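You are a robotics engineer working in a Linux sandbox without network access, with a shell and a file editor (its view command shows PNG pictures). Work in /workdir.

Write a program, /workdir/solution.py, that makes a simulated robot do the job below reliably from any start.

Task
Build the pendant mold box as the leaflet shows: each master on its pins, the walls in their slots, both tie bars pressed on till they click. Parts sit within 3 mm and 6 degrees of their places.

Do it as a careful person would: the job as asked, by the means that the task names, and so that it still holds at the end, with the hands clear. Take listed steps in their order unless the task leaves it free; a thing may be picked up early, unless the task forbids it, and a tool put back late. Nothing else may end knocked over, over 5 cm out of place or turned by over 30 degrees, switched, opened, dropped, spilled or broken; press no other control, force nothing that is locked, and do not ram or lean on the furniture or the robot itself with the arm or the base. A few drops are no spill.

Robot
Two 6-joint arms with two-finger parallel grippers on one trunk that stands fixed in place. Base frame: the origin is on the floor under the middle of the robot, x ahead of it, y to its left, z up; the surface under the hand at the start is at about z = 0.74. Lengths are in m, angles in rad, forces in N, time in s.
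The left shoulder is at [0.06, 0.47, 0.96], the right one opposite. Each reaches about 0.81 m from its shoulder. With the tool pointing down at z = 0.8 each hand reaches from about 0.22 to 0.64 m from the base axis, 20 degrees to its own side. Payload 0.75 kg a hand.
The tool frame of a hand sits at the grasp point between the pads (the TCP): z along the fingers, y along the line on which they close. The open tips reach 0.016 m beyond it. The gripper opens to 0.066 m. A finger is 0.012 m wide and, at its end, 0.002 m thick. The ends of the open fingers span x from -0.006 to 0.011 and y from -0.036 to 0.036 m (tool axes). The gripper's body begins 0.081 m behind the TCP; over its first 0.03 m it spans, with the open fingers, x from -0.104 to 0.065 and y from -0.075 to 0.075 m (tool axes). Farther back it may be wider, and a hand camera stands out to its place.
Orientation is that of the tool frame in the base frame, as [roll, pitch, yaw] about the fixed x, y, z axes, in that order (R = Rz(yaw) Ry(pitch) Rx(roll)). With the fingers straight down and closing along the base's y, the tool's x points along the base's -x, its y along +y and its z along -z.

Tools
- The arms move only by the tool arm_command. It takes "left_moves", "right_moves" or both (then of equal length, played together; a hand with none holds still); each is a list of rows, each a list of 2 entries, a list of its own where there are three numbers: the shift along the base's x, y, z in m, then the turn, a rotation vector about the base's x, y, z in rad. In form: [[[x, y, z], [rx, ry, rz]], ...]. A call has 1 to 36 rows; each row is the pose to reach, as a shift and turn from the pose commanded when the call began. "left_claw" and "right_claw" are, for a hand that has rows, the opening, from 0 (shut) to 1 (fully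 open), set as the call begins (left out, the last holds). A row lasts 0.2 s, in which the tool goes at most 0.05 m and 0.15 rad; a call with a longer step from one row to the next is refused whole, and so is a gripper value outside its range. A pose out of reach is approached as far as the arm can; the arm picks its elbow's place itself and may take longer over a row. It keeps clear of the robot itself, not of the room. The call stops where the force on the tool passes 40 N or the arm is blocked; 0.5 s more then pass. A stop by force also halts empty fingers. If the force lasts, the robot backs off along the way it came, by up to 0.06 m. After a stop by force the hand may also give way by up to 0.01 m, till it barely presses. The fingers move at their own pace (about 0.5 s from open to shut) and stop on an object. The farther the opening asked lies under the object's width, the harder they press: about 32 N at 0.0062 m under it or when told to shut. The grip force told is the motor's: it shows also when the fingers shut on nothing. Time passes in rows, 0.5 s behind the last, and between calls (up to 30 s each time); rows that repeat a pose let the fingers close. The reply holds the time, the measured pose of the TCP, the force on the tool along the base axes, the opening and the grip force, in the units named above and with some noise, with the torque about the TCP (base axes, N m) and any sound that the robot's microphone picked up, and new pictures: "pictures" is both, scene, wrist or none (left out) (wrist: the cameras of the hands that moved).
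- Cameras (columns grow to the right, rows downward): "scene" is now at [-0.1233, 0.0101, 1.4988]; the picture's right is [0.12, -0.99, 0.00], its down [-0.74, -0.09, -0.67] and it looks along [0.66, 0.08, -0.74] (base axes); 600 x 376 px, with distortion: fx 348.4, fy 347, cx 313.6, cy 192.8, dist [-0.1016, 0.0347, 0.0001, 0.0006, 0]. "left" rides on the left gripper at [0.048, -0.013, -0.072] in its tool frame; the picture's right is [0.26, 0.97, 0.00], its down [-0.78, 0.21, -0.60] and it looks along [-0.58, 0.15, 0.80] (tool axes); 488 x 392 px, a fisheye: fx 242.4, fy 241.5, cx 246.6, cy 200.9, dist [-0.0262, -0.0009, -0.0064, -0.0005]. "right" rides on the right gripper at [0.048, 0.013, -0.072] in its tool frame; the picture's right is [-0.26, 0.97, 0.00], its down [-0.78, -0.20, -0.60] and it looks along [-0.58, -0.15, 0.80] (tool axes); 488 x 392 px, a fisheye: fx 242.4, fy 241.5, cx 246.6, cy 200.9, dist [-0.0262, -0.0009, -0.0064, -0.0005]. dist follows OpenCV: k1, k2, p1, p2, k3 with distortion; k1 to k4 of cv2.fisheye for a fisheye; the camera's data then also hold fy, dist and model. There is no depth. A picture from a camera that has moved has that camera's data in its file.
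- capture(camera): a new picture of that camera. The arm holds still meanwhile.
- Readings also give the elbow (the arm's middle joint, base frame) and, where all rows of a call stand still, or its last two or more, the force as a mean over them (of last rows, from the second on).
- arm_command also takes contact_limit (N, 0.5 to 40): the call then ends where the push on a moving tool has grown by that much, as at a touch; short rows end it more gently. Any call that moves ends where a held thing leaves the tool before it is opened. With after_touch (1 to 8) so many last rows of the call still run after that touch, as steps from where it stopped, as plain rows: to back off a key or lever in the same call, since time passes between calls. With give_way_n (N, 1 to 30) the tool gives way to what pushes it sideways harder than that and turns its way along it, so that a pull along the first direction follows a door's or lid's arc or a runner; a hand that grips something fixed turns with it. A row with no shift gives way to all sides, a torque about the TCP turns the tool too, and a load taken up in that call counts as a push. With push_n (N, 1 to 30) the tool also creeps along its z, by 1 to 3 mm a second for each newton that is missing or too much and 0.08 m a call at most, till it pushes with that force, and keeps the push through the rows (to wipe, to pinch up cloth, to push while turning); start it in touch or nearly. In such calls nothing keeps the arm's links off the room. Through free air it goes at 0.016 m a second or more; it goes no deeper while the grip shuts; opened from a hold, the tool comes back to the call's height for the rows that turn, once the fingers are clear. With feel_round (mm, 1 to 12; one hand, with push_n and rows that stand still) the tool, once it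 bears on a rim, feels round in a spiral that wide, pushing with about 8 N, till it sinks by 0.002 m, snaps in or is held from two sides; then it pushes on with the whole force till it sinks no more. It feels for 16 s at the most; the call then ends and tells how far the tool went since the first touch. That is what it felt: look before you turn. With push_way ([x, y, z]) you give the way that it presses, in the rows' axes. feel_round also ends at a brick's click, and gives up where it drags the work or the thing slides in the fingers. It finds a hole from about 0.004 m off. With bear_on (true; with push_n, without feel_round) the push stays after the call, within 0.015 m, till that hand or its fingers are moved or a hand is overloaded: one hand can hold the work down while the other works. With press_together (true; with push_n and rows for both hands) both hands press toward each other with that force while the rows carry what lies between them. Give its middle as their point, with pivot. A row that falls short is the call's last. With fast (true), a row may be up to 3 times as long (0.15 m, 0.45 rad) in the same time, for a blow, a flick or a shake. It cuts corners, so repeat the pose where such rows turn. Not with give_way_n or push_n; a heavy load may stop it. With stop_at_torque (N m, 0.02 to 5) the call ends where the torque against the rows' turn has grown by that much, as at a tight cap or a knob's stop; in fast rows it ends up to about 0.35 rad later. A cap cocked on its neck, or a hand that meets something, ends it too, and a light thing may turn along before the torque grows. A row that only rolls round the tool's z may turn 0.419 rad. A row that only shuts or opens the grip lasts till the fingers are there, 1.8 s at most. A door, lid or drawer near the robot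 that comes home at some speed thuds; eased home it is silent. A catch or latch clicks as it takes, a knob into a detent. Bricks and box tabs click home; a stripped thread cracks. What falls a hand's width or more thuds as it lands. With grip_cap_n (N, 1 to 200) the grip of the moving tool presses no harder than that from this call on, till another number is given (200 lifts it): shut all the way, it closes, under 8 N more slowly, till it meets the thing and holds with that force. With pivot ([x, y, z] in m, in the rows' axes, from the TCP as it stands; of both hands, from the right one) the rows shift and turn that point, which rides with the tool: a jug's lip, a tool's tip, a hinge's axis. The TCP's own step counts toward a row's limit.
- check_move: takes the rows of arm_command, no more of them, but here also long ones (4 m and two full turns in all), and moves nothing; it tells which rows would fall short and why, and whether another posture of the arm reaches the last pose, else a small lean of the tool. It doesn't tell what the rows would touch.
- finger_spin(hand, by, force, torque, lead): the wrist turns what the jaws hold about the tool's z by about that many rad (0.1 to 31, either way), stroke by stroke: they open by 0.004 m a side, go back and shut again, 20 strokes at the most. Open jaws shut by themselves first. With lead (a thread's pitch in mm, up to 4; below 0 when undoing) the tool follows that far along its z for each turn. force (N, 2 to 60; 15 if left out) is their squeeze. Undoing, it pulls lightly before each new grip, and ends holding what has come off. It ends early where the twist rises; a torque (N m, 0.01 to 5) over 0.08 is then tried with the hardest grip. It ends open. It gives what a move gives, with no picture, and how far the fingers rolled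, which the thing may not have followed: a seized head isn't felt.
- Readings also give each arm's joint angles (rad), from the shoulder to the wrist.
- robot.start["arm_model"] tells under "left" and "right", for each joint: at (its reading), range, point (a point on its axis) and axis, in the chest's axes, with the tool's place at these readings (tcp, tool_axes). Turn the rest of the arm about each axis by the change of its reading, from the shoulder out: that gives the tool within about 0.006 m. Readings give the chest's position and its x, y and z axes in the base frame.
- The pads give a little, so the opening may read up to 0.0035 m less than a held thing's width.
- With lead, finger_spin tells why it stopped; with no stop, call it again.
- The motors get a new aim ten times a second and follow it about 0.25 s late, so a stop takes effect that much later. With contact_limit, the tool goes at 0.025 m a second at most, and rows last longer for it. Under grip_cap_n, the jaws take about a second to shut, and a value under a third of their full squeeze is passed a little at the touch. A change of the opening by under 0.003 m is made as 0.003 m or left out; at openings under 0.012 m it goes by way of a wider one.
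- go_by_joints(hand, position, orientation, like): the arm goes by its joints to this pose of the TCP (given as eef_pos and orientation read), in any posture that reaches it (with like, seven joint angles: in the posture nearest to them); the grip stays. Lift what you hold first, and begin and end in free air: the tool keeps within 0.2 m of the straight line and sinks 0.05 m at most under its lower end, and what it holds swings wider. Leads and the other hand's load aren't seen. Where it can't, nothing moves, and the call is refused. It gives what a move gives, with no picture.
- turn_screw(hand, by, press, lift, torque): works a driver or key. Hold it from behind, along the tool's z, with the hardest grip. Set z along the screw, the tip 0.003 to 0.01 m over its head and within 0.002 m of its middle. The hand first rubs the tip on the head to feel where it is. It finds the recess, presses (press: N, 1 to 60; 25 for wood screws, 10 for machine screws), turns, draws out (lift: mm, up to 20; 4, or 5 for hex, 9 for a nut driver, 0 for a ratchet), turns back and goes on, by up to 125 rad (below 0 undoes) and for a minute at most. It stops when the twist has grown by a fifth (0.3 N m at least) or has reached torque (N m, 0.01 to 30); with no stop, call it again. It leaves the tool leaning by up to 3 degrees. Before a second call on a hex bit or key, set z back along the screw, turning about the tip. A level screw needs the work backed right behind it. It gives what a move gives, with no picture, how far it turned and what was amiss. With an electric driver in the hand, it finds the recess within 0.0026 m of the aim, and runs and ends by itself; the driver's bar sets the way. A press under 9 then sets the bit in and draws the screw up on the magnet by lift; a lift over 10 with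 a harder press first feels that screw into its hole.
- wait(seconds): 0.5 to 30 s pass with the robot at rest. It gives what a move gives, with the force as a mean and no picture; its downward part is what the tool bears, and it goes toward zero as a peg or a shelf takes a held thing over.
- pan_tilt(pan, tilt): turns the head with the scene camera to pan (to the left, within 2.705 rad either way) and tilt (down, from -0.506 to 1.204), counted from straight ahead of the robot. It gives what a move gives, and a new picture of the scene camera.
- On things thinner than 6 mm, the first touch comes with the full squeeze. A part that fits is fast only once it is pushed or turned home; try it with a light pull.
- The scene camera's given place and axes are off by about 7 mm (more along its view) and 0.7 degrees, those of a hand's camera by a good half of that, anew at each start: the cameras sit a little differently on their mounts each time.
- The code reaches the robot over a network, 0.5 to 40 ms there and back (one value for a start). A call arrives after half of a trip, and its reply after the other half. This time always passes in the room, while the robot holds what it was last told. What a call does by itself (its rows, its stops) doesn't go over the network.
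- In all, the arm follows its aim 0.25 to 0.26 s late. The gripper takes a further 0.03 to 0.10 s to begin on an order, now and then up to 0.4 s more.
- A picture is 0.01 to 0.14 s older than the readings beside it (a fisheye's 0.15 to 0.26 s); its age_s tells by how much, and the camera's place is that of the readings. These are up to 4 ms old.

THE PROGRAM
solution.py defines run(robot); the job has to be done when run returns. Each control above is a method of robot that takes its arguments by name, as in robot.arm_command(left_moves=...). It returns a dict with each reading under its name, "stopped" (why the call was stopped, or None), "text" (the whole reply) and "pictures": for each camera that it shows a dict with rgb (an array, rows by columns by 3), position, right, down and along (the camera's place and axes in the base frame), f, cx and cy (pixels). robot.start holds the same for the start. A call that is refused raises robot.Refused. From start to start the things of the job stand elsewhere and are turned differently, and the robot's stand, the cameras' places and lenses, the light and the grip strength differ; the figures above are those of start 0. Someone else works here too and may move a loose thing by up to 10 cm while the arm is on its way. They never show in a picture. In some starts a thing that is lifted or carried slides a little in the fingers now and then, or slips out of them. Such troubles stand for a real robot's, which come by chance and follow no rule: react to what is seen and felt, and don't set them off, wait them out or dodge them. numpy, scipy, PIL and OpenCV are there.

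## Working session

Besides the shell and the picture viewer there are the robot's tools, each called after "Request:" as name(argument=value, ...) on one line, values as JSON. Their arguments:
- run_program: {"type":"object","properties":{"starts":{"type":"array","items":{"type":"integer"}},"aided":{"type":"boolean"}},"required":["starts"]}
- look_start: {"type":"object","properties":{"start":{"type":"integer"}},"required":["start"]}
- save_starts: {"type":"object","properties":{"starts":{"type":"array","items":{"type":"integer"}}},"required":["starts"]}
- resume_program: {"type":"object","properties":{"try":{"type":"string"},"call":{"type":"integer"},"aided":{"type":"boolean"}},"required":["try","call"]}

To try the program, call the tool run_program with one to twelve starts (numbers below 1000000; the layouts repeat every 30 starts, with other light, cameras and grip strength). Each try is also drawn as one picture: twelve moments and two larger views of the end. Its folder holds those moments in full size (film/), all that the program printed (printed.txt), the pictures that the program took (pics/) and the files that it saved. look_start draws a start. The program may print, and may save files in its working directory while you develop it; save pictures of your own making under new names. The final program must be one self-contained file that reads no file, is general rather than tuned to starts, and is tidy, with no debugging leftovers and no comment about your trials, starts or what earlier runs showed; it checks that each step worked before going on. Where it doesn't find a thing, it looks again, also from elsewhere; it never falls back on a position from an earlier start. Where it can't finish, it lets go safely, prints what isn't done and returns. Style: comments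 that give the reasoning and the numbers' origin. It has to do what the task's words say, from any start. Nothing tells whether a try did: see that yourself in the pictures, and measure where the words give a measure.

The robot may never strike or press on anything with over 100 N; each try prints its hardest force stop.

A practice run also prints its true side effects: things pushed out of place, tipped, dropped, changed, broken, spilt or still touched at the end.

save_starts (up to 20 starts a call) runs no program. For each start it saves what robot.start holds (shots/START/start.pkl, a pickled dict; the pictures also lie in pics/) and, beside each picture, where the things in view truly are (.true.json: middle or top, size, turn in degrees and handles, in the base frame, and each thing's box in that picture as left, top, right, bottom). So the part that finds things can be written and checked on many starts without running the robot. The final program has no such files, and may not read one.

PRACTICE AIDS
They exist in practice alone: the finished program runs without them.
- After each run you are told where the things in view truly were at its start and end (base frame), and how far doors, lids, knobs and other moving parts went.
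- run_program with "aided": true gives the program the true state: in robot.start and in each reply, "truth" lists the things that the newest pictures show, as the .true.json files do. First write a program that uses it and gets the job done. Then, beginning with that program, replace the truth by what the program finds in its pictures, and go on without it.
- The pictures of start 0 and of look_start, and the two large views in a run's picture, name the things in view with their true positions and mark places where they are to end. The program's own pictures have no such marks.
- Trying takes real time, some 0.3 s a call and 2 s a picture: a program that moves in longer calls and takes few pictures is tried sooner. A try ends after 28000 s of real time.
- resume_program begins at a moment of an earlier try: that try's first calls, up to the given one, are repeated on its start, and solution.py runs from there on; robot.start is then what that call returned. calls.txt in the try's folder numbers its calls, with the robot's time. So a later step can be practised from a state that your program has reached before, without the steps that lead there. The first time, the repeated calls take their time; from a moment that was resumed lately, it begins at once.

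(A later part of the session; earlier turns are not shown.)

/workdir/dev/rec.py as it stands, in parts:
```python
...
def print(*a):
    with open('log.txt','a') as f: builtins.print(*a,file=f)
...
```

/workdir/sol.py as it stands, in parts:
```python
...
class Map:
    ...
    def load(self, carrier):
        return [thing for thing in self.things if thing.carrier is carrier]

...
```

```bash
cd /workdir && python3 - <<'E'
import pickle,numpy as np
c=pickle.load(open('runs/032_start306/calls.pkl','rb'))
print(type(c),len(c))
for k in range(170,176):
    e=c[k]
    s=str(e)
    print(k,s[:700]);print()
E
sed -n '91p' runs/032_start306/log.txt | cut -c1-900
```

```text
<class 'list'> 174
170 (270, 'left', True, array([[-4.13443304e-01,  9.10529815e-01,  3.01980417e-04,
         2.44252290e-01],
       [ 9.10423065e-01,  4.13389707e-01,  1.54529212e-02,
         5.51611027e-02],
       [ 1.39455098e-02,  6.66383671e-03, -9.99880551e-01,
         9.85707416e-01],
       [ 0.00000000e+00,  0.00000000e+00,  0.00000000e+00,
         1.00000000e+00]]), array([[-0.41126593,  0.91146549, -0.00953932,  0.2436    ],
       [ 0.91063779,  0.41130659,  0.03956897,  0.0572    ],
       [ 0.03998933,  0.00758651, -0.99917131,  0.9751    ],
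       [ 0.        ,  0.        ,  0.        ,  1.        ]]), array([-0.6,  2.2, -0.7]), array([-0.03, -0.03, -0.03]), array([ 0.00025333, -0.00055833, -0

171 (272, 'left', True, array([[-0.99522448,  0.09577469, -0.01885296,  0.29661448],
       [ 0.09556451,  0.99535386,  0.01175212,  0.44519074],
       [ 0.01989092,  0.00989432, -0.9997532 ,  1.04569465],
       [ 0.        ,  0.        ,  0.        ,  1.        ]]), array([[-0.99455483,  0.10065873, -0.0269909 ,  0.2946    ],
       [ 0.10038373,  0.99488394,  0.01136049,  0.4446    ],
       [ 0.02799634,  0.00858918, -0.99957112,  1.0434    ],
       [ 0.        ,  0.        ,  0.        ,  1.        ]]), array([-0.6,  0. ,  1.1]), array([0.03, 0.06, 0.  ]), array([ 1.84868516e-04,  4.29015618e-05, -1.74513395e-03,  2.48193325e-03,
        2.65592766e-04, -2.11578782e-03]), array([0.0039234

172 (273, 'right', True, array([[-0.64218174, -0.76482379,  0.05145078,  0.24822074],
       [-0.76626387,  0.64233384, -0.01571342, -0.3283209 ],
       [-0.02103058, -0.04951574, -0.9985519 ,  0.97398789],
       [ 0.        ,  0.        ,  0.        ,  1.        ]]), array([[-0.63357904, -0.77333069,  0.02317839,  0.2489    ],
       [-0.77362562,  0.6336003 , -0.00735255, -0.3235    ],
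       [-0.00899988, -0.02258982, -0.99970431,  0.9798    ],
       [ 0.        ,  0.        ,  0.        ,  1.        ]]), array([ 0.1, -0.2, -0.3]), array([ 0.  , -0.04,  0.01]), array([ 0.00077102,  0.0048544 ,  0.00963974,  0.02070069, -0.00565442,
        0.00519341]), array([0.00459371, 0.00945618, 0.005

173 (275, 'right', True, array([[-0.50402696, -0.86151894,  0.0611714 ,  0.23645844],
       [-0.86258667,  0.50569561,  0.0147031 , -0.04294943],
       [-0.04360111, -0.04535487, -0.99801898,  0.97168555],
       [ 0.        ,  0.        ,  0.        ,  1.        ]]), array([[-4.99585593e-01, -8.65658821e-01,  3.23888954e-02,
         2.39100000e-01],
       [-8.66097721e-01,  4.99873848e-01,  9.34339665e-04,
        -3.98000000e-02],
       [-1.69991812e-02, -2.75851659e-02, -9.99474905e-01,
         9.71000000e-01],
       [ 0.00000000e+00,  0.00000000e+00,  0.00000000e+00,
         1.00000000e+00]]), array([-0.5, -0.6, -0.5]), array([0.  , 0.01, 0.01]), array([0.00206671, 0.0059373 , 0.0098

   [174] stopped in row 14 (right hand): the held thing left the tool; the commanded pose is now the measured one | STraceback (most recent call last):
  File "<stdin>", line 5, in <module>
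IndexError: list index out of range
```

```bash
cd /workdir && grep -h "the held thing left the tool" runs/0[12]*/log.txt runs/03*/log.txt | wc -l; for d in runs/0[123]*; do if [ -f $d/log.txt ]; then grep -B2 -H "the held thing left the tool" $d/log.txt | cut -c1-130; fi; done | grep -v "^--" | tail -90
```

```text
35
runs/020_start27/log.txt-  L38[125] r 0.8s seen:te,ti | held teard sh0.87 d[ 0.1  0.5 -0.3 -0.3  0.7  0.1]
runs/020_start27/log.txt-SET_DOWN[125] right teardrop master
runs/020_start27/log.txt:   [126] heard: thud / stopped in row 11 (right hand): the held thing left the tool; the commanded pose i
runs/021_start106/log.txt-  L23[75] l 0.6s seen:ba,di,he,ra,te,ti | held heart sh0.79/0.80 d[ 0. -0.  0. -0.  0.  0.] | base sh0.9
runs/021_start106/log.txt-  L24[77] l 1.3s seen:ba,he | held heart sh0.68/0.72/0.81 d[ 0.  -0.   0.1  0.   0.1  0. ] | base sh0.78
runs/021_start106/log.txt:   [78] stopped in row 1 (left hand): the held thing left the tool; the commanded pose is now the measur
runs/021_start27/log.txt-  L104[383] l 0.8s seen:ba,ti | 
runs/021_start27/log.txt-  L105[385] l 0.9s seen:ba,ti | 
runs/021_start27/log.txt:   [389] heard: thud / stopped in row 12 (left hand): the held thing left the tool; the commanded pose is
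runs/023_start11/log.txt-  L43[145] r 0.1s seen:te,ti | 
runs/023_start11/log.txt-  L44[147] r 0.1s seen:te,ti | 
runs/023_start11/log.txt:   [150] heard: thud / stopped in row 15 (right hand): the held thing left the tool; the commanded pose i
runs/023_start9/log.txt-  L100[346] l 0.9s seen:ba,fa,ra | 
runs/023_start9/log.txt-  L101[349] l 1.3s seen:ba,fa,ra | 
runs/023_start9/log.txt:   [351] stopped in row 4 (left hand): the held thing left the tool; the commanded pose is now the measure
runs/025_start0/log.txt-INSERT[57] left flower master
runs/025_start0/log.txt-  L17[60] l 0.3s seen:ba,fl,ra | held flowe sh0.88 d[-0.   0.1 -0.  -0.  -0.   0. ] | base sh0.98 m4 d[-1.
runs/025_start0/log.txt:   [61] stopped in row 10 (left hand): the held thing left the tool; the commanded pose is now the measure
runs/025_start0/log.txt-  L120[471] r 0.0s seen:ti | 
runs/025_start0/log.txt-  L121[473] r 0.1s seen:ti | 
runs/025_start0/log.txt:   [478] stopped in row 7 (right hand): the held thing left the tool; the commanded pose is now the measur
runs/025_start0/log.txt-  L123[484] r 0.0s seen:ti | 
runs/025_start0/log.txt-  L124[487] r 0.4s seen:ti | 
runs/025_start0/log.txt:   [490] stopped in row 9 (right hand): the held thing left the tool; the commanded pose is now the measur
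runs/025_start12/log.txt-  L16[54] r 0.1s seen:di,he,te,ti,ti | 
runs/025_start12/log.txt-  L17[57] r 0.1s seen:he,te,ti,ti | 
runs/025_start12/log.txt:   [60] stopped in row 9 (right hand): the held thing left the tool; the commanded pose is now the measur
runs/025_start13/log.txt-  L24[81] l 0.1s seen:di,he,te | 
runs/025_start13/log.txt-  L25[83] l 0.2s seen:di,he | 
runs/025_start13/log.txt:   [87] stopped in row 9 (left hand): the held thing left the tool; the commanded pose is now the measure
runs/025_start13/log.txt-  down[182] [ 0.8 -1.7  8.6 -0.4 -0.4 -0.1] lag0.0 F[0. 1. 1.] gap27.0
runs/025_start13/log.txt-  down[183] [-0.2  0.   5.   0.1  0.2  0. ] lag2.1 F[-2.  3.  2.] gap27.0
runs/025_start13/log.txt:   [184] stopped in row 4 (left hand): the held thing left the tool; the commanded pose is now the measur
runs/025_start21/log.txt-  L115[421] l 0.7s seen:ba,ti | 
runs/025_start21/log.txt-  L116[423] l 0.1s seen:ti | 
runs/025_start21/log.txt:   [427] stopped in row 9 (left hand): the held thing left the tool; the commanded pose is now the measur
runs/026_start1/log.txt-  L151[553] r 0.9s seen:ba,ti | 
runs/026_start1/log.txt-  L152[555] r 0.1s seen:ba,ti | 
runs/026_start1/log.txt:   [559] stopped in row 6 (right hand): the held thing left the tool; the commanded pose is now the measur
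runs/026_start7/log.txt-  L30[101] l 0.2s seen:ba,di,te,ti | 
runs/026_start7/log.txt-  L31[105] l 0.5s seen:ba,di,te,ti | 
runs/026_start7/log.txt:   [108] stopped in row 8 (left hand): the held thing left the tool; the commanded pose is now the measure
runs/026_start7/log.txt-  L100[367] l 0.1s seen:ra,sh | 
runs/026_start7/log.txt-  L101[370] l 0.1s seen:ra,sh | 
runs/026_start7/log.txt:   [374] stopped in row 6 (left hand): the held thing left the tool; the commanded pose is now the measure
runs/027_start212/log.txt-  L83[318] r 0.8s seen:ti,ti | held tie b sh0.81 d[-0.6  0.2 -0.1 -0.6  0.1 -0.2]
runs/027_start212/log.txt-INSERT[318] right tie bar
runs/027_start212/log.txt:   [319] heard: thud / stopped in row 11 (right hand): the held thing left the tool; the commanded pose 
runs/027_start218/log.txt-  L17[57] r 0.1s seen:fl,te | held flowe sh0.92 d[ 0.2 -0.8  1.6 -0.   0.7 -1.1]
runs/027_start218/log.txt-SET_DOWN[57] right flower master
runs/027_start218/log.txt:   [58] heard: thud / stopped in row 9 (right hand): the held thing left the tool; the commanded pose is
runs/027_start235/log.txt-  L66[244] l 0.5s seen:ra | 
runs/027_start235/log.txt-  L67[246] l 0.6s seen:ra | 
runs/027_start235/log.txt:   [249] heard: thud / stopped in row 12 (left hand): the held thing left the tool; the commanded pose i
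runs/028_start244/log.txt-  L9[27] l 0.5s seen:fl,ra,te,ti | 
runs/028_start244/log.txt-  L10[29] l 0.5s seen:fl,ra,ti | 
runs/028_start244/log.txt:   [32] stopped in row 7 (left hand): the held thing left the tool; the commanded pose is now the measur
runs/028_start244/log.txt-  L112[421] l 0.1s seen:ba,ti | 
runs/028_start244/log.txt-  L113[423] l 0.6s seen:ba,ti | 
runs/028_start244/log.txt:   [428] stopped in row 8 (left hand): the held thing left the tool; the commanded pose is now the measu
runs/028_start246/log.txt-  L51[171] r 0.0s seen:te | held teard sh0.92 d[ 0.2  0.6  1.7 -0.1  1.6 -0.4]
runs/028_start246/log.txt-SET_DOWN[171] right teardrop master
runs/028_start246/log.txt:   [172] heard: thud / stopped in row 15 (right hand): the held thing left the tool; the commanded pose 
runs/028_start246/log.txt-  L108[399] l 0.1s seen:ti | 
runs/028_start246/log.txt-  L109[401] l 0.1s seen:ti | 
runs/028_start246/log.txt:   [405] stopped in row 8 (left hand): the held thing left the tool; the commanded pose is now the measu
runs/029_start260/log.txt-INSERT[95] left flower master
runs/029_start260/log.txt-  L30[97] l 0.3s seen:ba,di,fl,ra | held flowe sh0.94 d[ 0.  0.  0. -0.  0. -0.] | base sh0.97 m4 d[ 0.6
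runs/029_start260/log.txt:   [98] stopped in row 6 (left hand): the held thing left the tool; the commanded pose is now the measur
runs/029_start262/log.txt-  L115[402] l 0.1s seen:ti | 
runs/029_start262/log.txt-  L116[404] l 0.1s seen:ti | 
runs/029_start262/log.txt:   [407] stopped in row 9 (left hand): the held thing left the tool; the commanded pose is now the measu
runs/029_start262/log.txt-  L124[435] l 0.1s seen:ba,ti | 
runs/029_start262/log.txt-  L125[437] l 0.4s seen:ba,ti | 
runs/029_start262/log.txt:   [441] stopped in row 9 (left hand): the held thing left the tool; the commanded pose is now the measu
runs/029_start263/log.txt-  L124[476] r 0.1s seen:ti | 
runs/029_start263/log.txt-  L125[481] r 0.9s seen:ba,ti | 
runs/029_start263/log.txt:   [487] stopped in row 5 (right hand): the held thing left the tool; the commanded pose is now the meas
runs/030_start273/log.txt-  L98[368] r 0.5s seen:ti | 
runs/030_start273/log.txt-  L99[370] r 0.1s seen:ti | 
runs/030_start273/log.txt:   [373] stopped in row 5 (right hand): the held thing left the tool; the commanded pose is now the meas
runs/030_start289/log.txt-  L23[73] r 0.1s seen:di,fl,te,ti | 
runs/030_start289/log.txt-  L24[76] r 0.2s seen:di,fl,te,ti | 
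runs/030_start289/log.txt:   [80] stopped in row 7 (right hand): the held thing left the tool; the commanded pose is now the measu
runs/032_start306/log.txt-SET_DOWN[171] right teardrop master
runs/032_start306/log.txt-  L51[173] r 0.1s seen:te,ti | held teard sh0.83 d[ 0.  0.  0. -0.  0. -0.]
runs/032_start306/log.txt:   [174] stopped in row 14 (right hand): the held thing left the tool; the commanded pose is now the mea
runs/032_start323/log.txt-  L121[426] l 0.8s seen:fa,ra | 
runs/032_start323/log.txt-  L122[429] l 0.4s seen:fa,ra | 
runs/032_start323/log.txt:   [433] stopped in row 6 (left hand): the held thing left the tool; the commanded pose is now the measu
```

```bash
cd /workdir && cat src/1_models.py src/1b_parts.py
```

```text
# ---------------------------------------------------------------- shapes

UP = np.array([0.0, 0.0, 1.0])
ANY, DARK, LINE = range(3)  # kinds of edge: any change of colour, darker inside, a drawn line


class Edges:
    """Points on a model's edges, each with its direction, outward direction, kind and weight.

    A point shows only from the side that its face looks to.
    """

    def __init__(self, point, along, out, face=UP, kind=ANY, weight=1.0):
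        self.point = np.asarray(point, float)
        self.along, self.out, self.face = (np.broadcast_to(v, self.point.shape) for v in (along, out, face))
        self.kind, self.weight = (np.broadcast_to(v, len(self.point)) for v in (kind, weight))

    def fields(self):
        return self.point, self.along, self.out, self.face, self.kind, self.weight

    def __len__(self):
        return len(self.point)

    def __getitem__(self, which):
        return Edges(*(v[which] for v in self.fields()))

    def moved(self, T):
        turned = (v @ T[:3, :3].T for v in (self.along, self.out, self.face))
        return Edges(apply(T, self.point), *turned, self.kind, self.weight)


def join(edges):
    return Edges(*(np.concatenate(v) for v in zip(*(e.fields() for e in edges))))


def segment(a, b, out, face=UP, kind=ANY, weight=1.0, step=1.5 * MM, skip=1.0 * MM):
    """A straight edge, without its very ends."""
    a, b = np.asarray(a, float), np.asarray(b, float)
    length = norm(b - a)
    t = np.linspace(skip, length - skip, max(2, int(length / step)))
    return Edges(a + t[:, None] * unit(b - a), unit(b - a), out, face, kind, weight)


def contour(outline, z, kind=ANY, weight=1.0, step=1.2 * MM, foot=False):
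    """A closed level curve (counter-clockwise), without its corners; a foot shows only from outside."""
    ring = np.vstack([outline, outline[:1]])
    arc = np.r_[0, np.cumsum(norm(np.diff(ring, axis=0)))]
    t = np.linspace(0, arc[-1], max(12, int(arc[-1] / step)), endpoint=False)

    def at(s):
        return np.stack([np.interp(s % arc[-1], arc, ring[:, k]) for k in (0, 1)] + [np.full(len(s), z)], 1)

    ahead, behind = unit(at(t + 0.7 * MM) - at(t)), unit(at(t) - at(t - 0.7 * MM))
    along = unit(ahead + behind)
    out = np.cross(along, UP)
    return Edges(at(t), along, out, out if foot else UP, kind, weight)[(ahead * behind).sum(1) > 0.85]


def circle(x, y, radius, n=48):
    t = np.linspace(0, 2 * np.pi, n, endpoint=False)
    return np.c_[x + radius * np.cos(t), y + radius * np.sin(t)]


def rectangle(half_x, half_y):
    return np.array([[-1, -1], [1, -1], [1, 1], [-1, 1]]) * [half_x, half_y]


def grown(outline, by, pixel=0.05 * MM):
    """The outline moved outward by so much."""
    half = int((np.abs(outline).max() + 3 * MM) / pixel)
    image = np.ones((2 * half, 2 * half), np.uint8)
    cv2.fillPoly(image, [np.round((outline / pixel + half) * 16).astype(np.int32)], 0, shift=4)
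    near = cv2.distanceTransform(image, cv2.DIST_L2, cv2.DIST_MASK_PRECISE) <= by / pixel
    ring = cv2.findContours(near.astype(np.uint8), cv2.RETR_EXTERNAL, cv2.CHAIN_APPROX_NONE)[0][0][::-1, 0]
    return (gaussian_filter1d(ring.astype(float), 4, axis=0, mode="wrap")[::4] - half) * pixel


class Solid:
    """The convex hull of some points."""

    def __init__(self, points):
        self.points = np.asarray(points, float)
        self.planes = np.unique(ConvexHull(self.points).equations.round(6), axis=0)

    def distance(self, X):
        """Signed distance of points from the surface (too small off the corners)."""
        return (X @ self.planes[:, :3].T + self.planes[:, 3]).max(-1)

    def hides(self, eye, X, margin):
        """Which of the points lie behind the solid, grown by margin."""
        outside = self.planes[:, :3] @ eye + self.planes[:, 3] - margin
        closing = (eye - X) @ self.planes[:, :3].T
        t = outside / np.where(np.abs(closing) < 1e-9, 1e-9, closing)
        enter, leave = np.where(closing >= 0, t, 0).max(1), np.where(closing < 0, t, 1).min(1)
        return enter < np.minimum(leave, 1)


def prism(outline, bottom, top):
    outline = cv2.approxPolyDP(cv2.convexHull(np.float32(outline)), 0.3 * MM, True)[:, 0]
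    return Solid(np.vstack([np.c_[outline, np.full(len(outline), z)] for z in (bottom, top)]))


def heart_outline():
    """The usual heart curve, 38 mm wide, tip toward -y."""
    t = np.linspace(2 * np.pi, 0, 120, endpoint=False)
    y = 13 * np.cos(t) - 5 * np.cos(2 * t) - 2 * np.cos(3 * t) - np.cos(4 * t)
    return np.c_[16 * np.sin(t) ** 3, y - (y.max() + y.min()) / 2] * 38 / 32 * MM


def flower_outline(hub=10.0, petal=7.9):
    """Six round petals, two of them on the x axis."""
    t = np.linspace(0, 2 * np.pi, 120, endpoint=False)
    a = (t + np.pi / 6) % (np.pi / 3) - np.pi / 6
    r = hub * np.cos(a) + np.sqrt(petal ** 2 - (hub * np.sin(a)) ** 2)
    return np.c_[r * np.cos(t), r * np.sin(t)] * MM


def teardrop_outline(radius=14.5, length=40.0):
    """A circle and its tangents to the tip, which points toward +y."""
    a = np.arccos(radius / (length - radius))
    t = np.linspace(np.pi / 2 + a, 2.5 * np.pi - a, 60)
    return np.vstack([np.c_[radius * np.cos(t), radius * np.sin(t) + radius - length / 2], [0, length / 2]]) * MM


# ---------------------------------------------------------------- the things of the job
# Outer sizes are the parts' own; the finer measures come from close pictures. Each model has its
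# origin under its middle; the base has it on top of its plate.

PLATE = 16 * MM
POST_TOP, PEG_TOP, PIN_TOP = 44.3 * MM, 56 * MM, 7 * MM
CORNERS = ((1, 1), (-1, 1), (-1, -1), (1, -1))


class Model:
    """What a kind of thing looks like: edges to fit, convex solids, hue (degrees) and like-looking turns.

    Its origin rests at the height `rest`; the finder goes by its edges that lie `level` above that.
    """

    def __init__(self, name, outline, height, edges, hue=None, turns=1, rest=TABLE, level=None, solids=None):
        self.name, self.outline, self.height, self.edges, self.hue = name, outline, height, edges, hue
        self.turns = np.arange(turns) * 2 * np.pi / turns
        self.rest, self.level = rest, height if level is None else level
        self.solids = solids or [prism(outline, 0, height)]
        self.radius = norm(outline).max()

    def yaws(self, step, ways=1):
        """Turns to try in a search, so far apart at the rim; the outline may look the same in several ways."""
        sector = 2 * np.pi / len(self.turns) / ways
        return np.linspace(0, sector, int(sector * self.radius / step) + 1, endpoint=False)


def pierced(name, outline, height, holes, bore, hue, turns):
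    """A flat part with two holes, which are its clearest marks."""
    edges = [contour(outline, height), contour(outline, 0, weight=0.3, foot=True)]
    edges += [contour(circle(x * MM, y * MM, bore / 2), height, DARK, 1.5, 0.8 * MM) for x, y in holes]
    model = Model(name, outline, height, join(edges), hue, turns)
    model.holes = np.array(holes) * MM
    return model


def uprights(half_x, half_y, bottom, top, weight):
    """The four upright edges of a box; each shows if one of its faces does."""
    return join([segment((sx * half_x, sy * half_y, bottom), (sx * half_x, sy * half_y, top), unit(np.array(
        [sx, sy, 0.0])), face, weight=weight, step=3 * MM) for sx, sy in CORNERS for face in ((sx, 0, 0), (0, sy, 0))])


def wall(name, length):
    """Its short ends have more points for their length: they alone tell where it is lengthwise."""
    x, y, height = length / 2, 2.5 * MM, 45 * MM
    edges = [uprights(x, y, 0, height, 1.0)]
    for s in (1, -1):
        edges += [segment((-x, s * y, height), (x, s * y, height), (0, s, 0), step=3 * MM),
                  segment((-x, s * y, 0), (x, s * y, 0), (0, s, 0), (0, s, 0), weight=0.5, step=4 * MM),
                  segment((s * x, -y, height), (s * x, y, height), (s, 0, 0), weight=1.5, step=0.6 * MM),
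                  segment((s * x, -y, 0), (s * x, y, 0), -UP, (s, 0, 0), weight=1.5, step=0.6 * MM)]
    return Model(name, rectangle(x, y), height, join(edges), 203, 2)


def fallen(model):
    """A wall or bar that lies on its side; `upright` holds the two ways to see it as standing."""
    half_x, half_y = model.outline.max(0)
    outline, height = rectangle(half_x, model.height / 2), 2 * half_y
    edges = join([contour(outline, height), contour(outline, 0, weight=0.3, foot=True)])
    other = Model("fallen " + model.name, outline, height, edges, model.hue, 2)
    other.upright = np.array([shift(z=half_y) @ turn(0, s * np.pi / 2) @ shift(z=-model.height / 2) for s in (1, -1)])
    return other


def top_edges(model, edges):
    """The edges that the finder goes by: all at one height, and to be seen from above."""
    return edges[(np.abs(edges.point[:, 2] - model.level) < 0.1 * MM) & (edges.face[:, 2] > 0.1) & (edges.kind != LINE)]


def close_up(model):
    """The edges to go by in the hand. So near, long edges' bevels pass for distance: ends and holes count most."""
    point, along, out, face, kind, weight = model.edges.fields()
    if model in MASTERS:
        return model.edges
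    telling = (np.abs(along[:, 1]) > 0.9) | (kind == DARK)
    return Edges(point, along, out, face, kind, weight * np.where(telling, 1, 0.2))


def leaflet_model(half=0.21, back=0.145, height=0.265, depth=0.193):
    """A board that leans back on a prop; its origin is the middle of its foot."""
    corners = np.array([(-half, 0, 0), (half, 0, 0), (half, back, height), (-half, back, height)])
    face = unit(np.array([0, -height, back]))
    edges = [segment(a, b, np.cross(unit(b - a), face), face, step=8 * MM)
             for a, b in zip(corners, np.roll(corners, -1, 0))]
    wedge = Solid(np.vstack([corners, corners[:2] + (0, depth, 0)]))
    return Model("leaflet", rectangle(half, depth / 2) + (0, depth / 2), height, join(edges), level=0, solids=[wedge])


HEART = pierced("heart master", heart_outline(), 11 * MM, [(-8, 7.1), (8, 7.1)], 4 * MM, 350, 1)
FLOWER = pierced("flower master", flower_outline(), 11 * MM, [(-11, 0), (11, 0)], 4 * MM, 50, 2)
TEARDROP = pierced("teardrop master", teardrop_outline(), 11 * MM, [(0, 8.1), (0, -11)], 4 * MM, 278, 1)
DISC = pierced("disc master", circle(0, 0, 17 * MM), 11 * MM, [(0, -7), (0, 7)], 4 * MM, 143, 2)
BAR = pierced("tie bar", rectangle(68 * MM, 11 * MM), 14 * MM, [(-58, 0), (58, 0)], 8 * MM, 30, 2)
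LONG_WALL, SHORT_WALL = wall("long wall", 142 * MM), wall("short wall", 102 * MM)
MASTERS, WALLS = (FLOWER, HEART, DISC, TEARDROP), (LONG_WALL, SHORT_WALL)
FALLEN = {model: fallen(model) for model in (*WALLS, BAR)}
LEAFLET = leaflet_model()
RACK_SEATS = [(model, shift(0, y * MM, 8 * MM)) for model, y in zip(WALLS * 2, (-75, -25, 25, 75))]
RAILS = [contour(rectangle(40 * MM, 3.9 * MM) + (0, seat[1, 3] + s * 7.25 * MM), 19 * MM, weight=0.6, step=3 * MM)
         for _, seat in RACK_SEATS for s in (1, -1)]
RACK = Model("rack", rectangle(40 * MM, 95 * MM), 19 * MM, join(RAILS), level=53 * MM)
# The robot's own platform overhangs the table's near edge.
PLATFORM_EDGE, PLATFORM_UNDERSIDE, PLATFORM_TOP = 0.175, 0.773, 0.833
PLATFORM = (prism(rectangle(0.3, 0.6), TABLE, PLATFORM_TOP), shift(x=PLATFORM_EDGE - 0.3))

# The places on the base, in the leaflet's order.
PLACES = [(model, flat(x * MM, y * MM, z * MM, yaw * DEG)) for model, x, y, z, yaw in (
    (FLOWER, 33, 24, 0, 0), (HEART, -33, 23, 0, 0), (DISC, 33, -24, 0, 0), (TEARDROP, -33, -23, 0, 0),
    (LONG_WALL, 0, 55, 0, 0), (LONG_WALL, 0, -55, 0, 0), (SHORT_WALL, 75, 0, 0, 90), (SHORT_WALL, -75, 0, 0, 90),
    (BAR, 78, 0, 45, 90), (BAR, -78, 0, 45, 90))]
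PINS = [(prism(circle(*hole, 2 * MM, 8), 0, PIN_TOP), place) for model, place in PLACES[:4] for hole in model.holes]
POSTS = [shift(sx * 75 * MM, sy * 55 * MM) for sx, sy in CORNERS]


def base_model():
    """A dark plate with the masters' outlines drawn on it, and four slotted posts with a peg each."""
    edges = [contour(grown(model.outline, 1.3 * MM), 0, LINE).moved(place) for model, place in PLACES[:4]]
    edges.append(contour(rectangle(94.3 * MM, 74.3 * MM), 0, step=2.5 * MM))
    a, b = 9.45 * MM, 3.2 * MM  # a post's top and its slots, as the bevels make them look
    top = np.array([(a, a), (-a, a), (-a, b), (-b, b), (-b, -b), (-a, -b), (-a, -a), (-b, -a), (-b, -b), (b, -b),
                    (b, -a), (a, -a)])
    solids = [prism(rectangle(95 * MM, 75 * MM), -PLATE, 0)]
    for post, (sx, sy) in zip(POSTS, CORNERS):
        edges.append(contour((top * (sx, sy))[::sx * sy], POST_TOP, weight=0.5).moved(post))
        edges.append(uprights(10 * MM, 10 * MM, 3 * MM, POST_TOP, 0.25).moved(post))
        solids.append(prism(rectangle(10 * MM, 10 * MM) + post[:2, 3], 0, POST_TOP))
        solids.append(prism(circle(sx * 78 * MM, sy * 58 * MM, 4 * MM, 8), POST_TOP, PEG_TOP))
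    return Model("base", rectangle(95 * MM, 75 * MM), PEG_TOP, join(edges), rest=TABLE + PLATE, level=0,
                 solids=solids)


BASE = base_model()


# ---------------------------------------------------------------- the hand

TIP = 16 * MM  # the fingertips lie so far beyond the TCP
PAD_X = 2 * MM  # the middle of the tips along the tool's x


def nominal_mount(hand):
    """The hand camera in the tool frame, as the data sheet has it."""
    s = 1 if hand == "left" else -1
    along, right = unit(np.array([-0.5763, s * 0.153, 0.8028])), np.array([s * 0.2568, 0.9664, 0])
    down = unit(np.cross(along, right))
    return pose(np.c_[np.cross(down, along), down, along], [0.048, -s * 0.013, -0.0723])


def finger_edges(gap):
    """Outline edges of the open fingers (mm, y outward from the tip), measured by stereo over their travel."""
    t = np.linspace(50, -50, 14) * DEG
    arc = np.c_[15.7 + 10.1 * np.cos(t), np.full(14, 26.5), -49.5 + 10.1 * np.sin(t)] * MM
    one = join([Edges(arc, np.c_[-np.sin(t), 0 * t, np.cos(t)], (0, 1, 0), kind=DARK)] + [
        segment(np.array(a) * MM, np.array(b) * MM, out, kind=DARK, step=2 * MM, skip=2 * MM) for a, b, out in (
            ((7, 0, 16.1), (-2.8, 0, 16.1), (0, -1, 0)), ((-4.5, 0.45, 11.3), (-24.7, 6.05, -44.6), (0, -1, 0)),
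            ((7.5, 3.3, 13.5), (15.7, 20.8, -27.2), (1, 0, 0)))]).moved(shift(y=gap / 2))
    return join([one, one.moved(MIRROR)])


def finger_solids():
    """Convex pieces of the finger on the +y side, when shut: blade, bump and carrier."""
    blade = [(7, 0, 16), (-3, 0, 16), (7, 2.3, 16), (-3, 2.3, 16), (18, 5, -38), (18, 25.4, -38),
             (-29, 7, -57), (-20, 26.5, -57), (18, 7, -57), (18, 26.5, -57)]
    bump = [(x, y, z) for x, z in circle(15.7, -49.5, 10.1, 12) for y in (5.5, 26.5)]
    carrier = [(x, y, z) for x in (-34, 18) for y in (6, 30) for z in (-57, -72)]
    return [Solid(np.array(points) * MM) for points in (blade, bump, carrier)]


FINGER = finger_solids()
MIRROR = np.diag([1.0, -1, 1, 1])


def fingers(T, gap):
    """Both fingers of a tool at T, as (solid, pose) pairs."""
    return [(solid, T @ side @ shift(y=gap / 2)) for side in (np.eye(4), MIRROR) for solid in FINGER]
```

```bash
cd /workdir && cat src/2_vision.py
```

```text
# ---------------------------------------------------------------- pictures and edge fitting

class Picture:
    """One picture with its lens; points are given in the camera's frame."""

    def __init__(self, data):
        self.rgb = np.ascontiguousarray(data["rgb"][..., :3])
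        self.smooth = cv2.GaussianBlur(self.rgb.astype(np.float32), (0, 0), 0.6)
        self.focal = np.array([data["f"], data.get("fy", data["f"])])
        self.centre = np.array([data["cx"], data["cy"]])
        self.dist = np.asarray(data["dist"], float)
        self.fisheye = data["model"] == "fisheye"
        u, _, v = np.linalg.svd(np.c_[data["right"], data["down"], data["along"]])
        self.pose = pose(u @ v, data["position"])
        self.blocked = np.zeros(self.rgb.shape[:2], np.uint8)
        if self.fisheye:  # the image circle ends about 60 degrees off the axis
            rows, cols = np.indices(self.blocked.shape)
            off = np.hypot(cols - self.centre[0], rows - self.centre[1]) / self.focal[0]
            self.blocked[off > 0.99] = 1
        self.blocked[:3] = self.blocked[-3:] = self.blocked[:, :3] = self.blocked[:, -3:] = 1
        self._tensor = None

    def project(self, X):
        k = self.dist
        if self.fisheye:
            r = np.hypot(X[..., 0], X[..., 1]) + 1e-12
            theta = np.minimum(np.arctan2(r, X[..., 2]), 1.4)
            t2 = theta * theta
            m = X[..., :2] * (theta * (1 + t2 * (k[0] + t2 * (k[1] + t2 * (k[2] + t2 * k[3])))) / r)[..., None]
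        else:
            m = X[..., :2] / np.maximum(X[..., 2:], 1e-3)
            r2 = np.minimum((m * m).sum(-1, keepdims=True), 2.0)
            m = m * (1 + r2 * (k[0] + r2 * (k[1] + r2 * k[4])))
        return m * self.focal + self.centre

    def free(self, uv):
        col = np.clip(np.round(uv[..., 0]), 0, self.blocked.shape[1] - 1).astype(int)
        row = np.clip(np.round(uv[..., 1]), 0, self.blocked.shape[0] - 1).astype(int)
        return self.blocked[row, col] == 0

    def tinted(self, hue):
        """A copy that shows only how much of this hue (degrees) there is."""
        other = copy.copy(self)
        tint = self.smooth @ np.float32(np.cos((hue - np.array([0, 120, 240])) * DEG))
        other.smooth, other._tensor = np.dstack([np.maximum(tint, 0)] * 2), None
        return other

    def without(self, solids):
        """A copy in which the outlines of these solids, given with their poses, are blanked out."""
        other = copy.copy(self)
        other.blocked = self.blocked.copy()
        for solid, T in solids:
            X = apply(T, solid.points)
            uv = self.project((X[:, None] + X).reshape(-1, 3))  # with the edges' middles, as the lens bends them
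            cv2.polylines(other.blocked, [cv2.convexHull(np.int32(uv.round()))], True, 1, 5)
        return other

    def tensor(self):
        """Colour structure tensor (xx, xy, yy), which gives the edge strength in any direction."""
        if self._tensor is None:
            soft = cv2.GaussianBlur(self.smooth, (0, 0), 0.8)
            gx, gy = (cv2.Sobel(soft, cv2.CV_32F, a, 1 - a) / 8 for a in (1, 0))
            self._tensor = np.dstack([(gx * gx).sum(2), (gx * gy).sum(2), (gy * gy).sum(2)])
        return self._tensor


def sample(image, uv):
    """Bilinear look-up at uv (rows x columns x 2)."""
    return cv2.remap(image, uv.astype(np.float32), None, cv2.INTER_LINEAR, borderMode=cv2.BORDER_REPLICATE)


def hidden(X, screens, margin):
    """Which points (camera frame) lie behind one of the screens, given as (solid, pose) pairs."""
    result = np.zeros(len(X), bool)
    for solid, T in screens:
        back = inv(T)
        result |= solid.hides(back[:3, 3], apply(back, X), margin)
    return result


def visible_edges(picture, T, edges, solids, screens):
    """The edges of a model at T that neither its own solids (with poses in its frame) nor the screens hide."""
    X = apply(T, edges.point)
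    keep = picture.free(picture.project(X)) & ((unit(X) * (edges.face @ T[:3, :3].T)).sum(1) < -0.04)
    edges, X = edges[keep], X[keep]
    return edges[~hidden(X, [(solid, T @ S) for solid, S in solids], -0.6 * MM) & ~hidden(X, screens, 1.2 * MM)]


def project_edges(picture, T, edges):
    """Places of the edge points in the picture, outward normals there, and pixels per metre along them."""
    X = apply(T, edges.point)
    uv = picture.project(X)
    along = unit(picture.project(X + 1e-4 * edges.along @ T[:3, :3].T) - uv)
    normal = np.c_[-along[:, 1], along[:, 0]]
    gain = ((picture.project(X + 1e-4 * edges.out @ T[:3, :3].T) - uv) * normal).sum(1) * 1e4
    return uv, normal * np.where(gain < 0, -1, 1)[:, None], np.abs(gain)


def measure_edges(picture, uv, normal, gain, kind, reach):
    """Looks along each normal for its edge or drawn line; gives offsets in pixels and which were found."""
    # The filter for a drawn line (2 mm wide) follows its size in the picture.
    step = np.where(kind == LINE, np.clip(gain * 0.3 * MM, 0.45, 1.0), 0.5)
    half = int(reach / 0.45) + 7
    s = step[:, None] * np.arange(-half, half + 1)
    profile = sample(picture.smooth, uv[:, None] + normal[:, None] * s[..., None])
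    slope = gaussian_filter1d(profile, 1.2, axis=1, order=1) * 2
    rise = slope.sum(2) / np.sqrt(3)
    vivid = gaussian_filter1d(profile.mean(2) + 0.5 * np.ptp(profile, axis=2), 1.3, axis=1)
    flanks = np.roll(vivid, 5, 1), np.roll(vivid, -5, 1)
    line = np.where(vivid > np.maximum(*flanks) + 3, vivid - (flanks[0] + flanks[1]) / 2, 0) / 2
    response = np.choose(kind[:, None], [norm(slope), rise, line])
    before, after = np.roll(response, 1, 1), np.roll(response, -1, 1)
    peak = (response >= before) & (response > after) & (response > 4.5) & (np.abs(s) <= reach)
    # A clear edge near the expected place beats a stronger one farther off.
    merit = np.where(peak, np.sqrt(np.clip(response, 0, 60)) * np.exp(-(s / reach) ** 2), 0)
    at = np.arange(len(uv)), merit.argmax(1)
    fine = 0.5 * (before[at] - after[at]) / (before[at] - 2 * response[at] + after[at] - 1e-9)
    return s[at] + step * np.clip(fine, -1, 1), peak[at]


class Fit:
    """A fitted pose (camera from model), its information matrix, and the share of the edges that agree.

    `share` goes by the edges' weights, `plain` by their number.
    """

    def __init__(self, T, info=0.0, share=0.0, plain=0.0):
        self.T, self.info, self.share, self.plain = T, info, share, plain


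def fit_edges(picture, T, visible, prior, reaches=(5, 3, 2, 1.5), prior_pose=None):
    """Robust Gauss-Newton fit of a pose; visible(T) gives the edges to use, prior is about prior_pose."""
    prior_pose = T if prior_pose is None else prior_pose
    for reach in reaches:
        edges = visible(T)
        if len(edges) < 8:
            return Fit(T)
        uv, normal, gain = project_edges(picture, T, edges)
        offset, found = measure_edges(picture, uv, normal, gain, edges.kind, reach)
        target = uv + normal * offset[:, None]
        scale = max(0.35, reach / 5)
        # Bright faces swell by about a quarter pixel; that is solved for too, or it would pass for nearness.
        swell = np.array([1.0, -1.0, 0.0])[edges.kind]
        for _ in range(4):
            X = apply(T, edges.point)
            uv = picture.project(X)
            J = np.stack([((picture.project(X + 1e-5 * T[:3, k]) - uv) * normal).sum(1) * 1e5 for k in range(3)], 1)
            J = np.c_[J, np.cross(edges.point, J)]
            error = ((target - uv) * normal).sum(1)
            # Neighbouring points err together, so each counts as if it were good to 0.6 pixels only.
            weight = found * edges.weight / (1 + (error / scale) ** 2) / 0.6 ** 2
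            pull = weight * swell / (weight @ swell ** 2 + 0.25 ** -2)
            weighted = J * weight[:, None] - np.outer(pull, (weight * swell) @ J)
            info = J.T @ weighted
            T = T @ from_vector(np.linalg.solve(
                info + prior, weighted.T @ error - prior @ to_vector(inv(prior_pose) @ T)))
    good = found & (np.abs(error) < np.maximum(0.8, 0.35 * MM * gain))  # bevels blur an edge by so much
    return Fit(T, info, np.average(good, weights=edges.weight), good.mean())


def search_edges(picture, T, edges, trials):
    """Scores trial offsets (x, y, z, yaw in the model's frame) by the edge strength under the model."""
    scores = []
    for part in np.array_split(trials, len(trials) // 1500 + 1):
        c, s = np.cos(part[:, 3:]), np.sin(part[:, 3:])

        def placed(P):
            X = np.stack([c * P[:, 0] - s * P[:, 1], s * P[:, 0] + c * P[:, 1], P[:, 2] + 0 * c], -1)
            return picture.project(apply(T, X + part[:, None, :3]))

        uv = placed(edges.point)
        d = unit(placed(edges.point + 1e-4 * edges.along) - uv)
        t = sample(picture.tensor(), uv)
        across = t[..., 0] * d[..., 1] ** 2 - 2 * t[..., 1] * d[..., 0] * d[..., 1] + t[..., 2] * d[..., 0] ** 2
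        strength = np.sqrt(np.maximum(across, 0)) - np.sqrt(np.maximum(t[..., 0] + t[..., 2] - across, 0))
        # Capped, so that many agreeing points count for more than a few strong ones.
        strength = np.where(picture.free(uv), np.clip(strength / 14, -0.3, 1), 0.2)
        scores.append(np.average(strength, axis=1, weights=edges.weight))
    return np.concatenate(scores)


def sweep(picture, T, edges, cover, count):
    """The best poses near T on a grid 1.5 pixels fine that takes in 2.5 standard deviations."""
    edges = edges[::len(edges) // 130 + 1]
    eye, radius = inv(T)[:3, 3], norm(edges.point[:, :2]).max()
    distance = norm(eye - edges.point.mean(0))
    ray = unit(eye - edges.point.mean(0))
    step = 1.5 * distance / picture.focal[0]
    # A change of height is tried along the line of sight, where it only changes the size.
    mix = np.array([[1, 0, ray[0], 0], [0, 1, ray[1], 0], [0, 0, ray[2], 0], [0, 0, 0, 1]])
    back = np.linalg.pinv(mix) @ np.eye(6)[[0, 1, 2, 5]]
    halves = 2.5 * np.sqrt(np.diag(back @ cover @ back.T))
    steps = step * np.array([1, 1, distance / radius, 1 / radius])
    steps *= max(np.prod(2 * halves / steps + 1) / 20000, 1) ** 0.25
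    trials = grid(*map(span, halves, steps))
    scores = search_edges(picture, T, edges, trials @ mix.T)
    for _ in range(count):
        best = trials[scores.argmax()]
        yield T @ flat(*mix @ best)
        scores[(np.abs(trials - best) / steps).max(1) < 1.5] = -1


def locate(picture, T, cover, edges, solids, screens, start=None, hue=None):
    """Fits a shape that is expected at T with this covariance; if it isn't right there, sweeps for it.

    A wide sweep goes by the shape's hue, as it would otherwise catch on the background.
    """
    def visible(at):
        return visible_edges(picture, at, edges, solids, screens)

    prior = np.linalg.inv(cover)
    fit = fit_edges(picture, T if start is None else start, visible, prior, prior_pose=T)
    if fit.share < 0.88 and len(visible(T)) >= 8:
        wide = hue is not None
        for guess in sweep(picture.tinted(hue) if wide else picture, T, visible(T), cover, 6 if wide else 3):
            fit = max(fit, fit_edges(picture, guess, visible, prior, (3, 2, 1.5, 1.5), T), key=lambda f: f.share)
            if fit.share > 0.88 or fit.share < 0.45 and not wide:  # settled, or nothing like it
                break
    return fit


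def model_error(picture, T, model):
    """Covariance of what even a good fit is off by, from shadows, glare and bevels: a part of a pixel."""
    distance = norm(T[:3, 3])
    pixel, ray = distance / picture.focal[0], T[:3, :3].T @ T[:3, 3] / distance
    cover = np.diag([0.1 * MM + 0.15 * pixel] * 3 + [0.1 * DEG + 0.4 * pixel / model.radius] * 3) ** 2
    cover[:3, :3] += np.outer(ray, ray) * (0.25 * distance * pixel / model.radius) ** 2
    return cover


def hue_fits(picture, T, model, screens):
    """Whether a part at T shows its hue. Glare turns level tops almost white, and then they can't tell."""
    ring = contour(model.outline, 0, step=4 * MM).point * 0.8
    X = apply(T, ring + (0, 0, model.height * (0.75 if model in WALLS else 1)))
    uv = picture.project(X[~hidden(X, screens, 2 * MM)])
    uv = uv[picture.free(uv)]
    if len(uv) < 5:
        return False
    hue, saturation, value = cv2.cvtColor(sample(picture.smooth, uv[None]), cv2.COLOR_RGB2HSV)[0].T
    pale = saturation < (0.1 if model in FALLEN.values() else 0.22)  # a bare rectangle could be a piece of table
    grey = (saturation < 0.3) & (value < 150)
    return np.mean(((np.abs(wrap((hue - model.hue) * DEG)) < 40 * DEG) | pale) & ~grey) > 0.7


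def likely_poses(picture, planes, edges, yaws, half, pixel):
    """Where level edges match best, in a box of this half size on any of some planes: scores and poses.

    The picture is laid flat on each plane, at the edges' height. An edge is written as its strength
    times exp(2i * direction), so that one correlation for each yaw scores every place.
    """
    xs, ys = span(half[0], pixel), span(half[1], pixel)
    points, fields = grid(xs, ys, edges.point[:1, 2]).reshape(len(xs), len(ys), 3), []
    for plane in planes:
        uv = picture.project(apply(plane, points))
        gx, gy = np.gradient(cv2.GaussianBlur(sample(picture.smooth, uv), (0, 0), 0.8), axis=(0, 1))
        field = ((gx + 1j * gy) ** 2).sum(2)
        strength = np.sqrt(np.abs(field)) + 1e-6
        fields.append(field / strength ** 2 * np.minimum(strength / 12, 1) * picture.free(uv))
    shape = [fft.next_fast_len(n + int(norm(edges.point[:, :2]).max() / pixel)) for n in points.shape[:2]]
    spectra = fft.fft2(np.complex64(fields), shape)
    best, best_yaw = np.zeros((2, len(planes), len(xs), len(ys)), np.float32)
    for yaw in yaws:
        turned = edges.moved(turn(2, yaw))
        template = np.zeros(shape, np.complex64)
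        np.add.at(template, tuple(np.round(turned.point[:, :2] / pixel).astype(int).T),
                  (turned.along[:, 1] - 1j * turned.along[:, 0]) ** 2 / len(edges))
        score = fft.ifft2(spectra * fft.fft2(template).conj()).real[:, :len(xs), :len(ys)]
        best_yaw[score > best] = yaw
        best = np.maximum(best, score)
    peaks = np.argwhere((best == [cv2.dilate(layer, np.ones((11, 11))) for layer in best]) & (best > 0.25))
    return [(best[k, i, j], planes[k] @ flat(xs[i], ys[j], 0, best_yaw[k, i, j])) for k, i, j in peaks]


def slopes(steepest, step=15 * DEG):
    """Turns that tilt a level plane every way, about a step apart."""
    result = []
    for tilt in np.arange(0, steepest + step / 2, step):
        for way in np.linspace(0, 2 * np.pi, int(2 * np.pi * np.sin(tilt) / step) + 1, endpoint=False):
            result.append(turn(2, way) @ turn(1, tilt) @ turn(2, -way))
    return result
```

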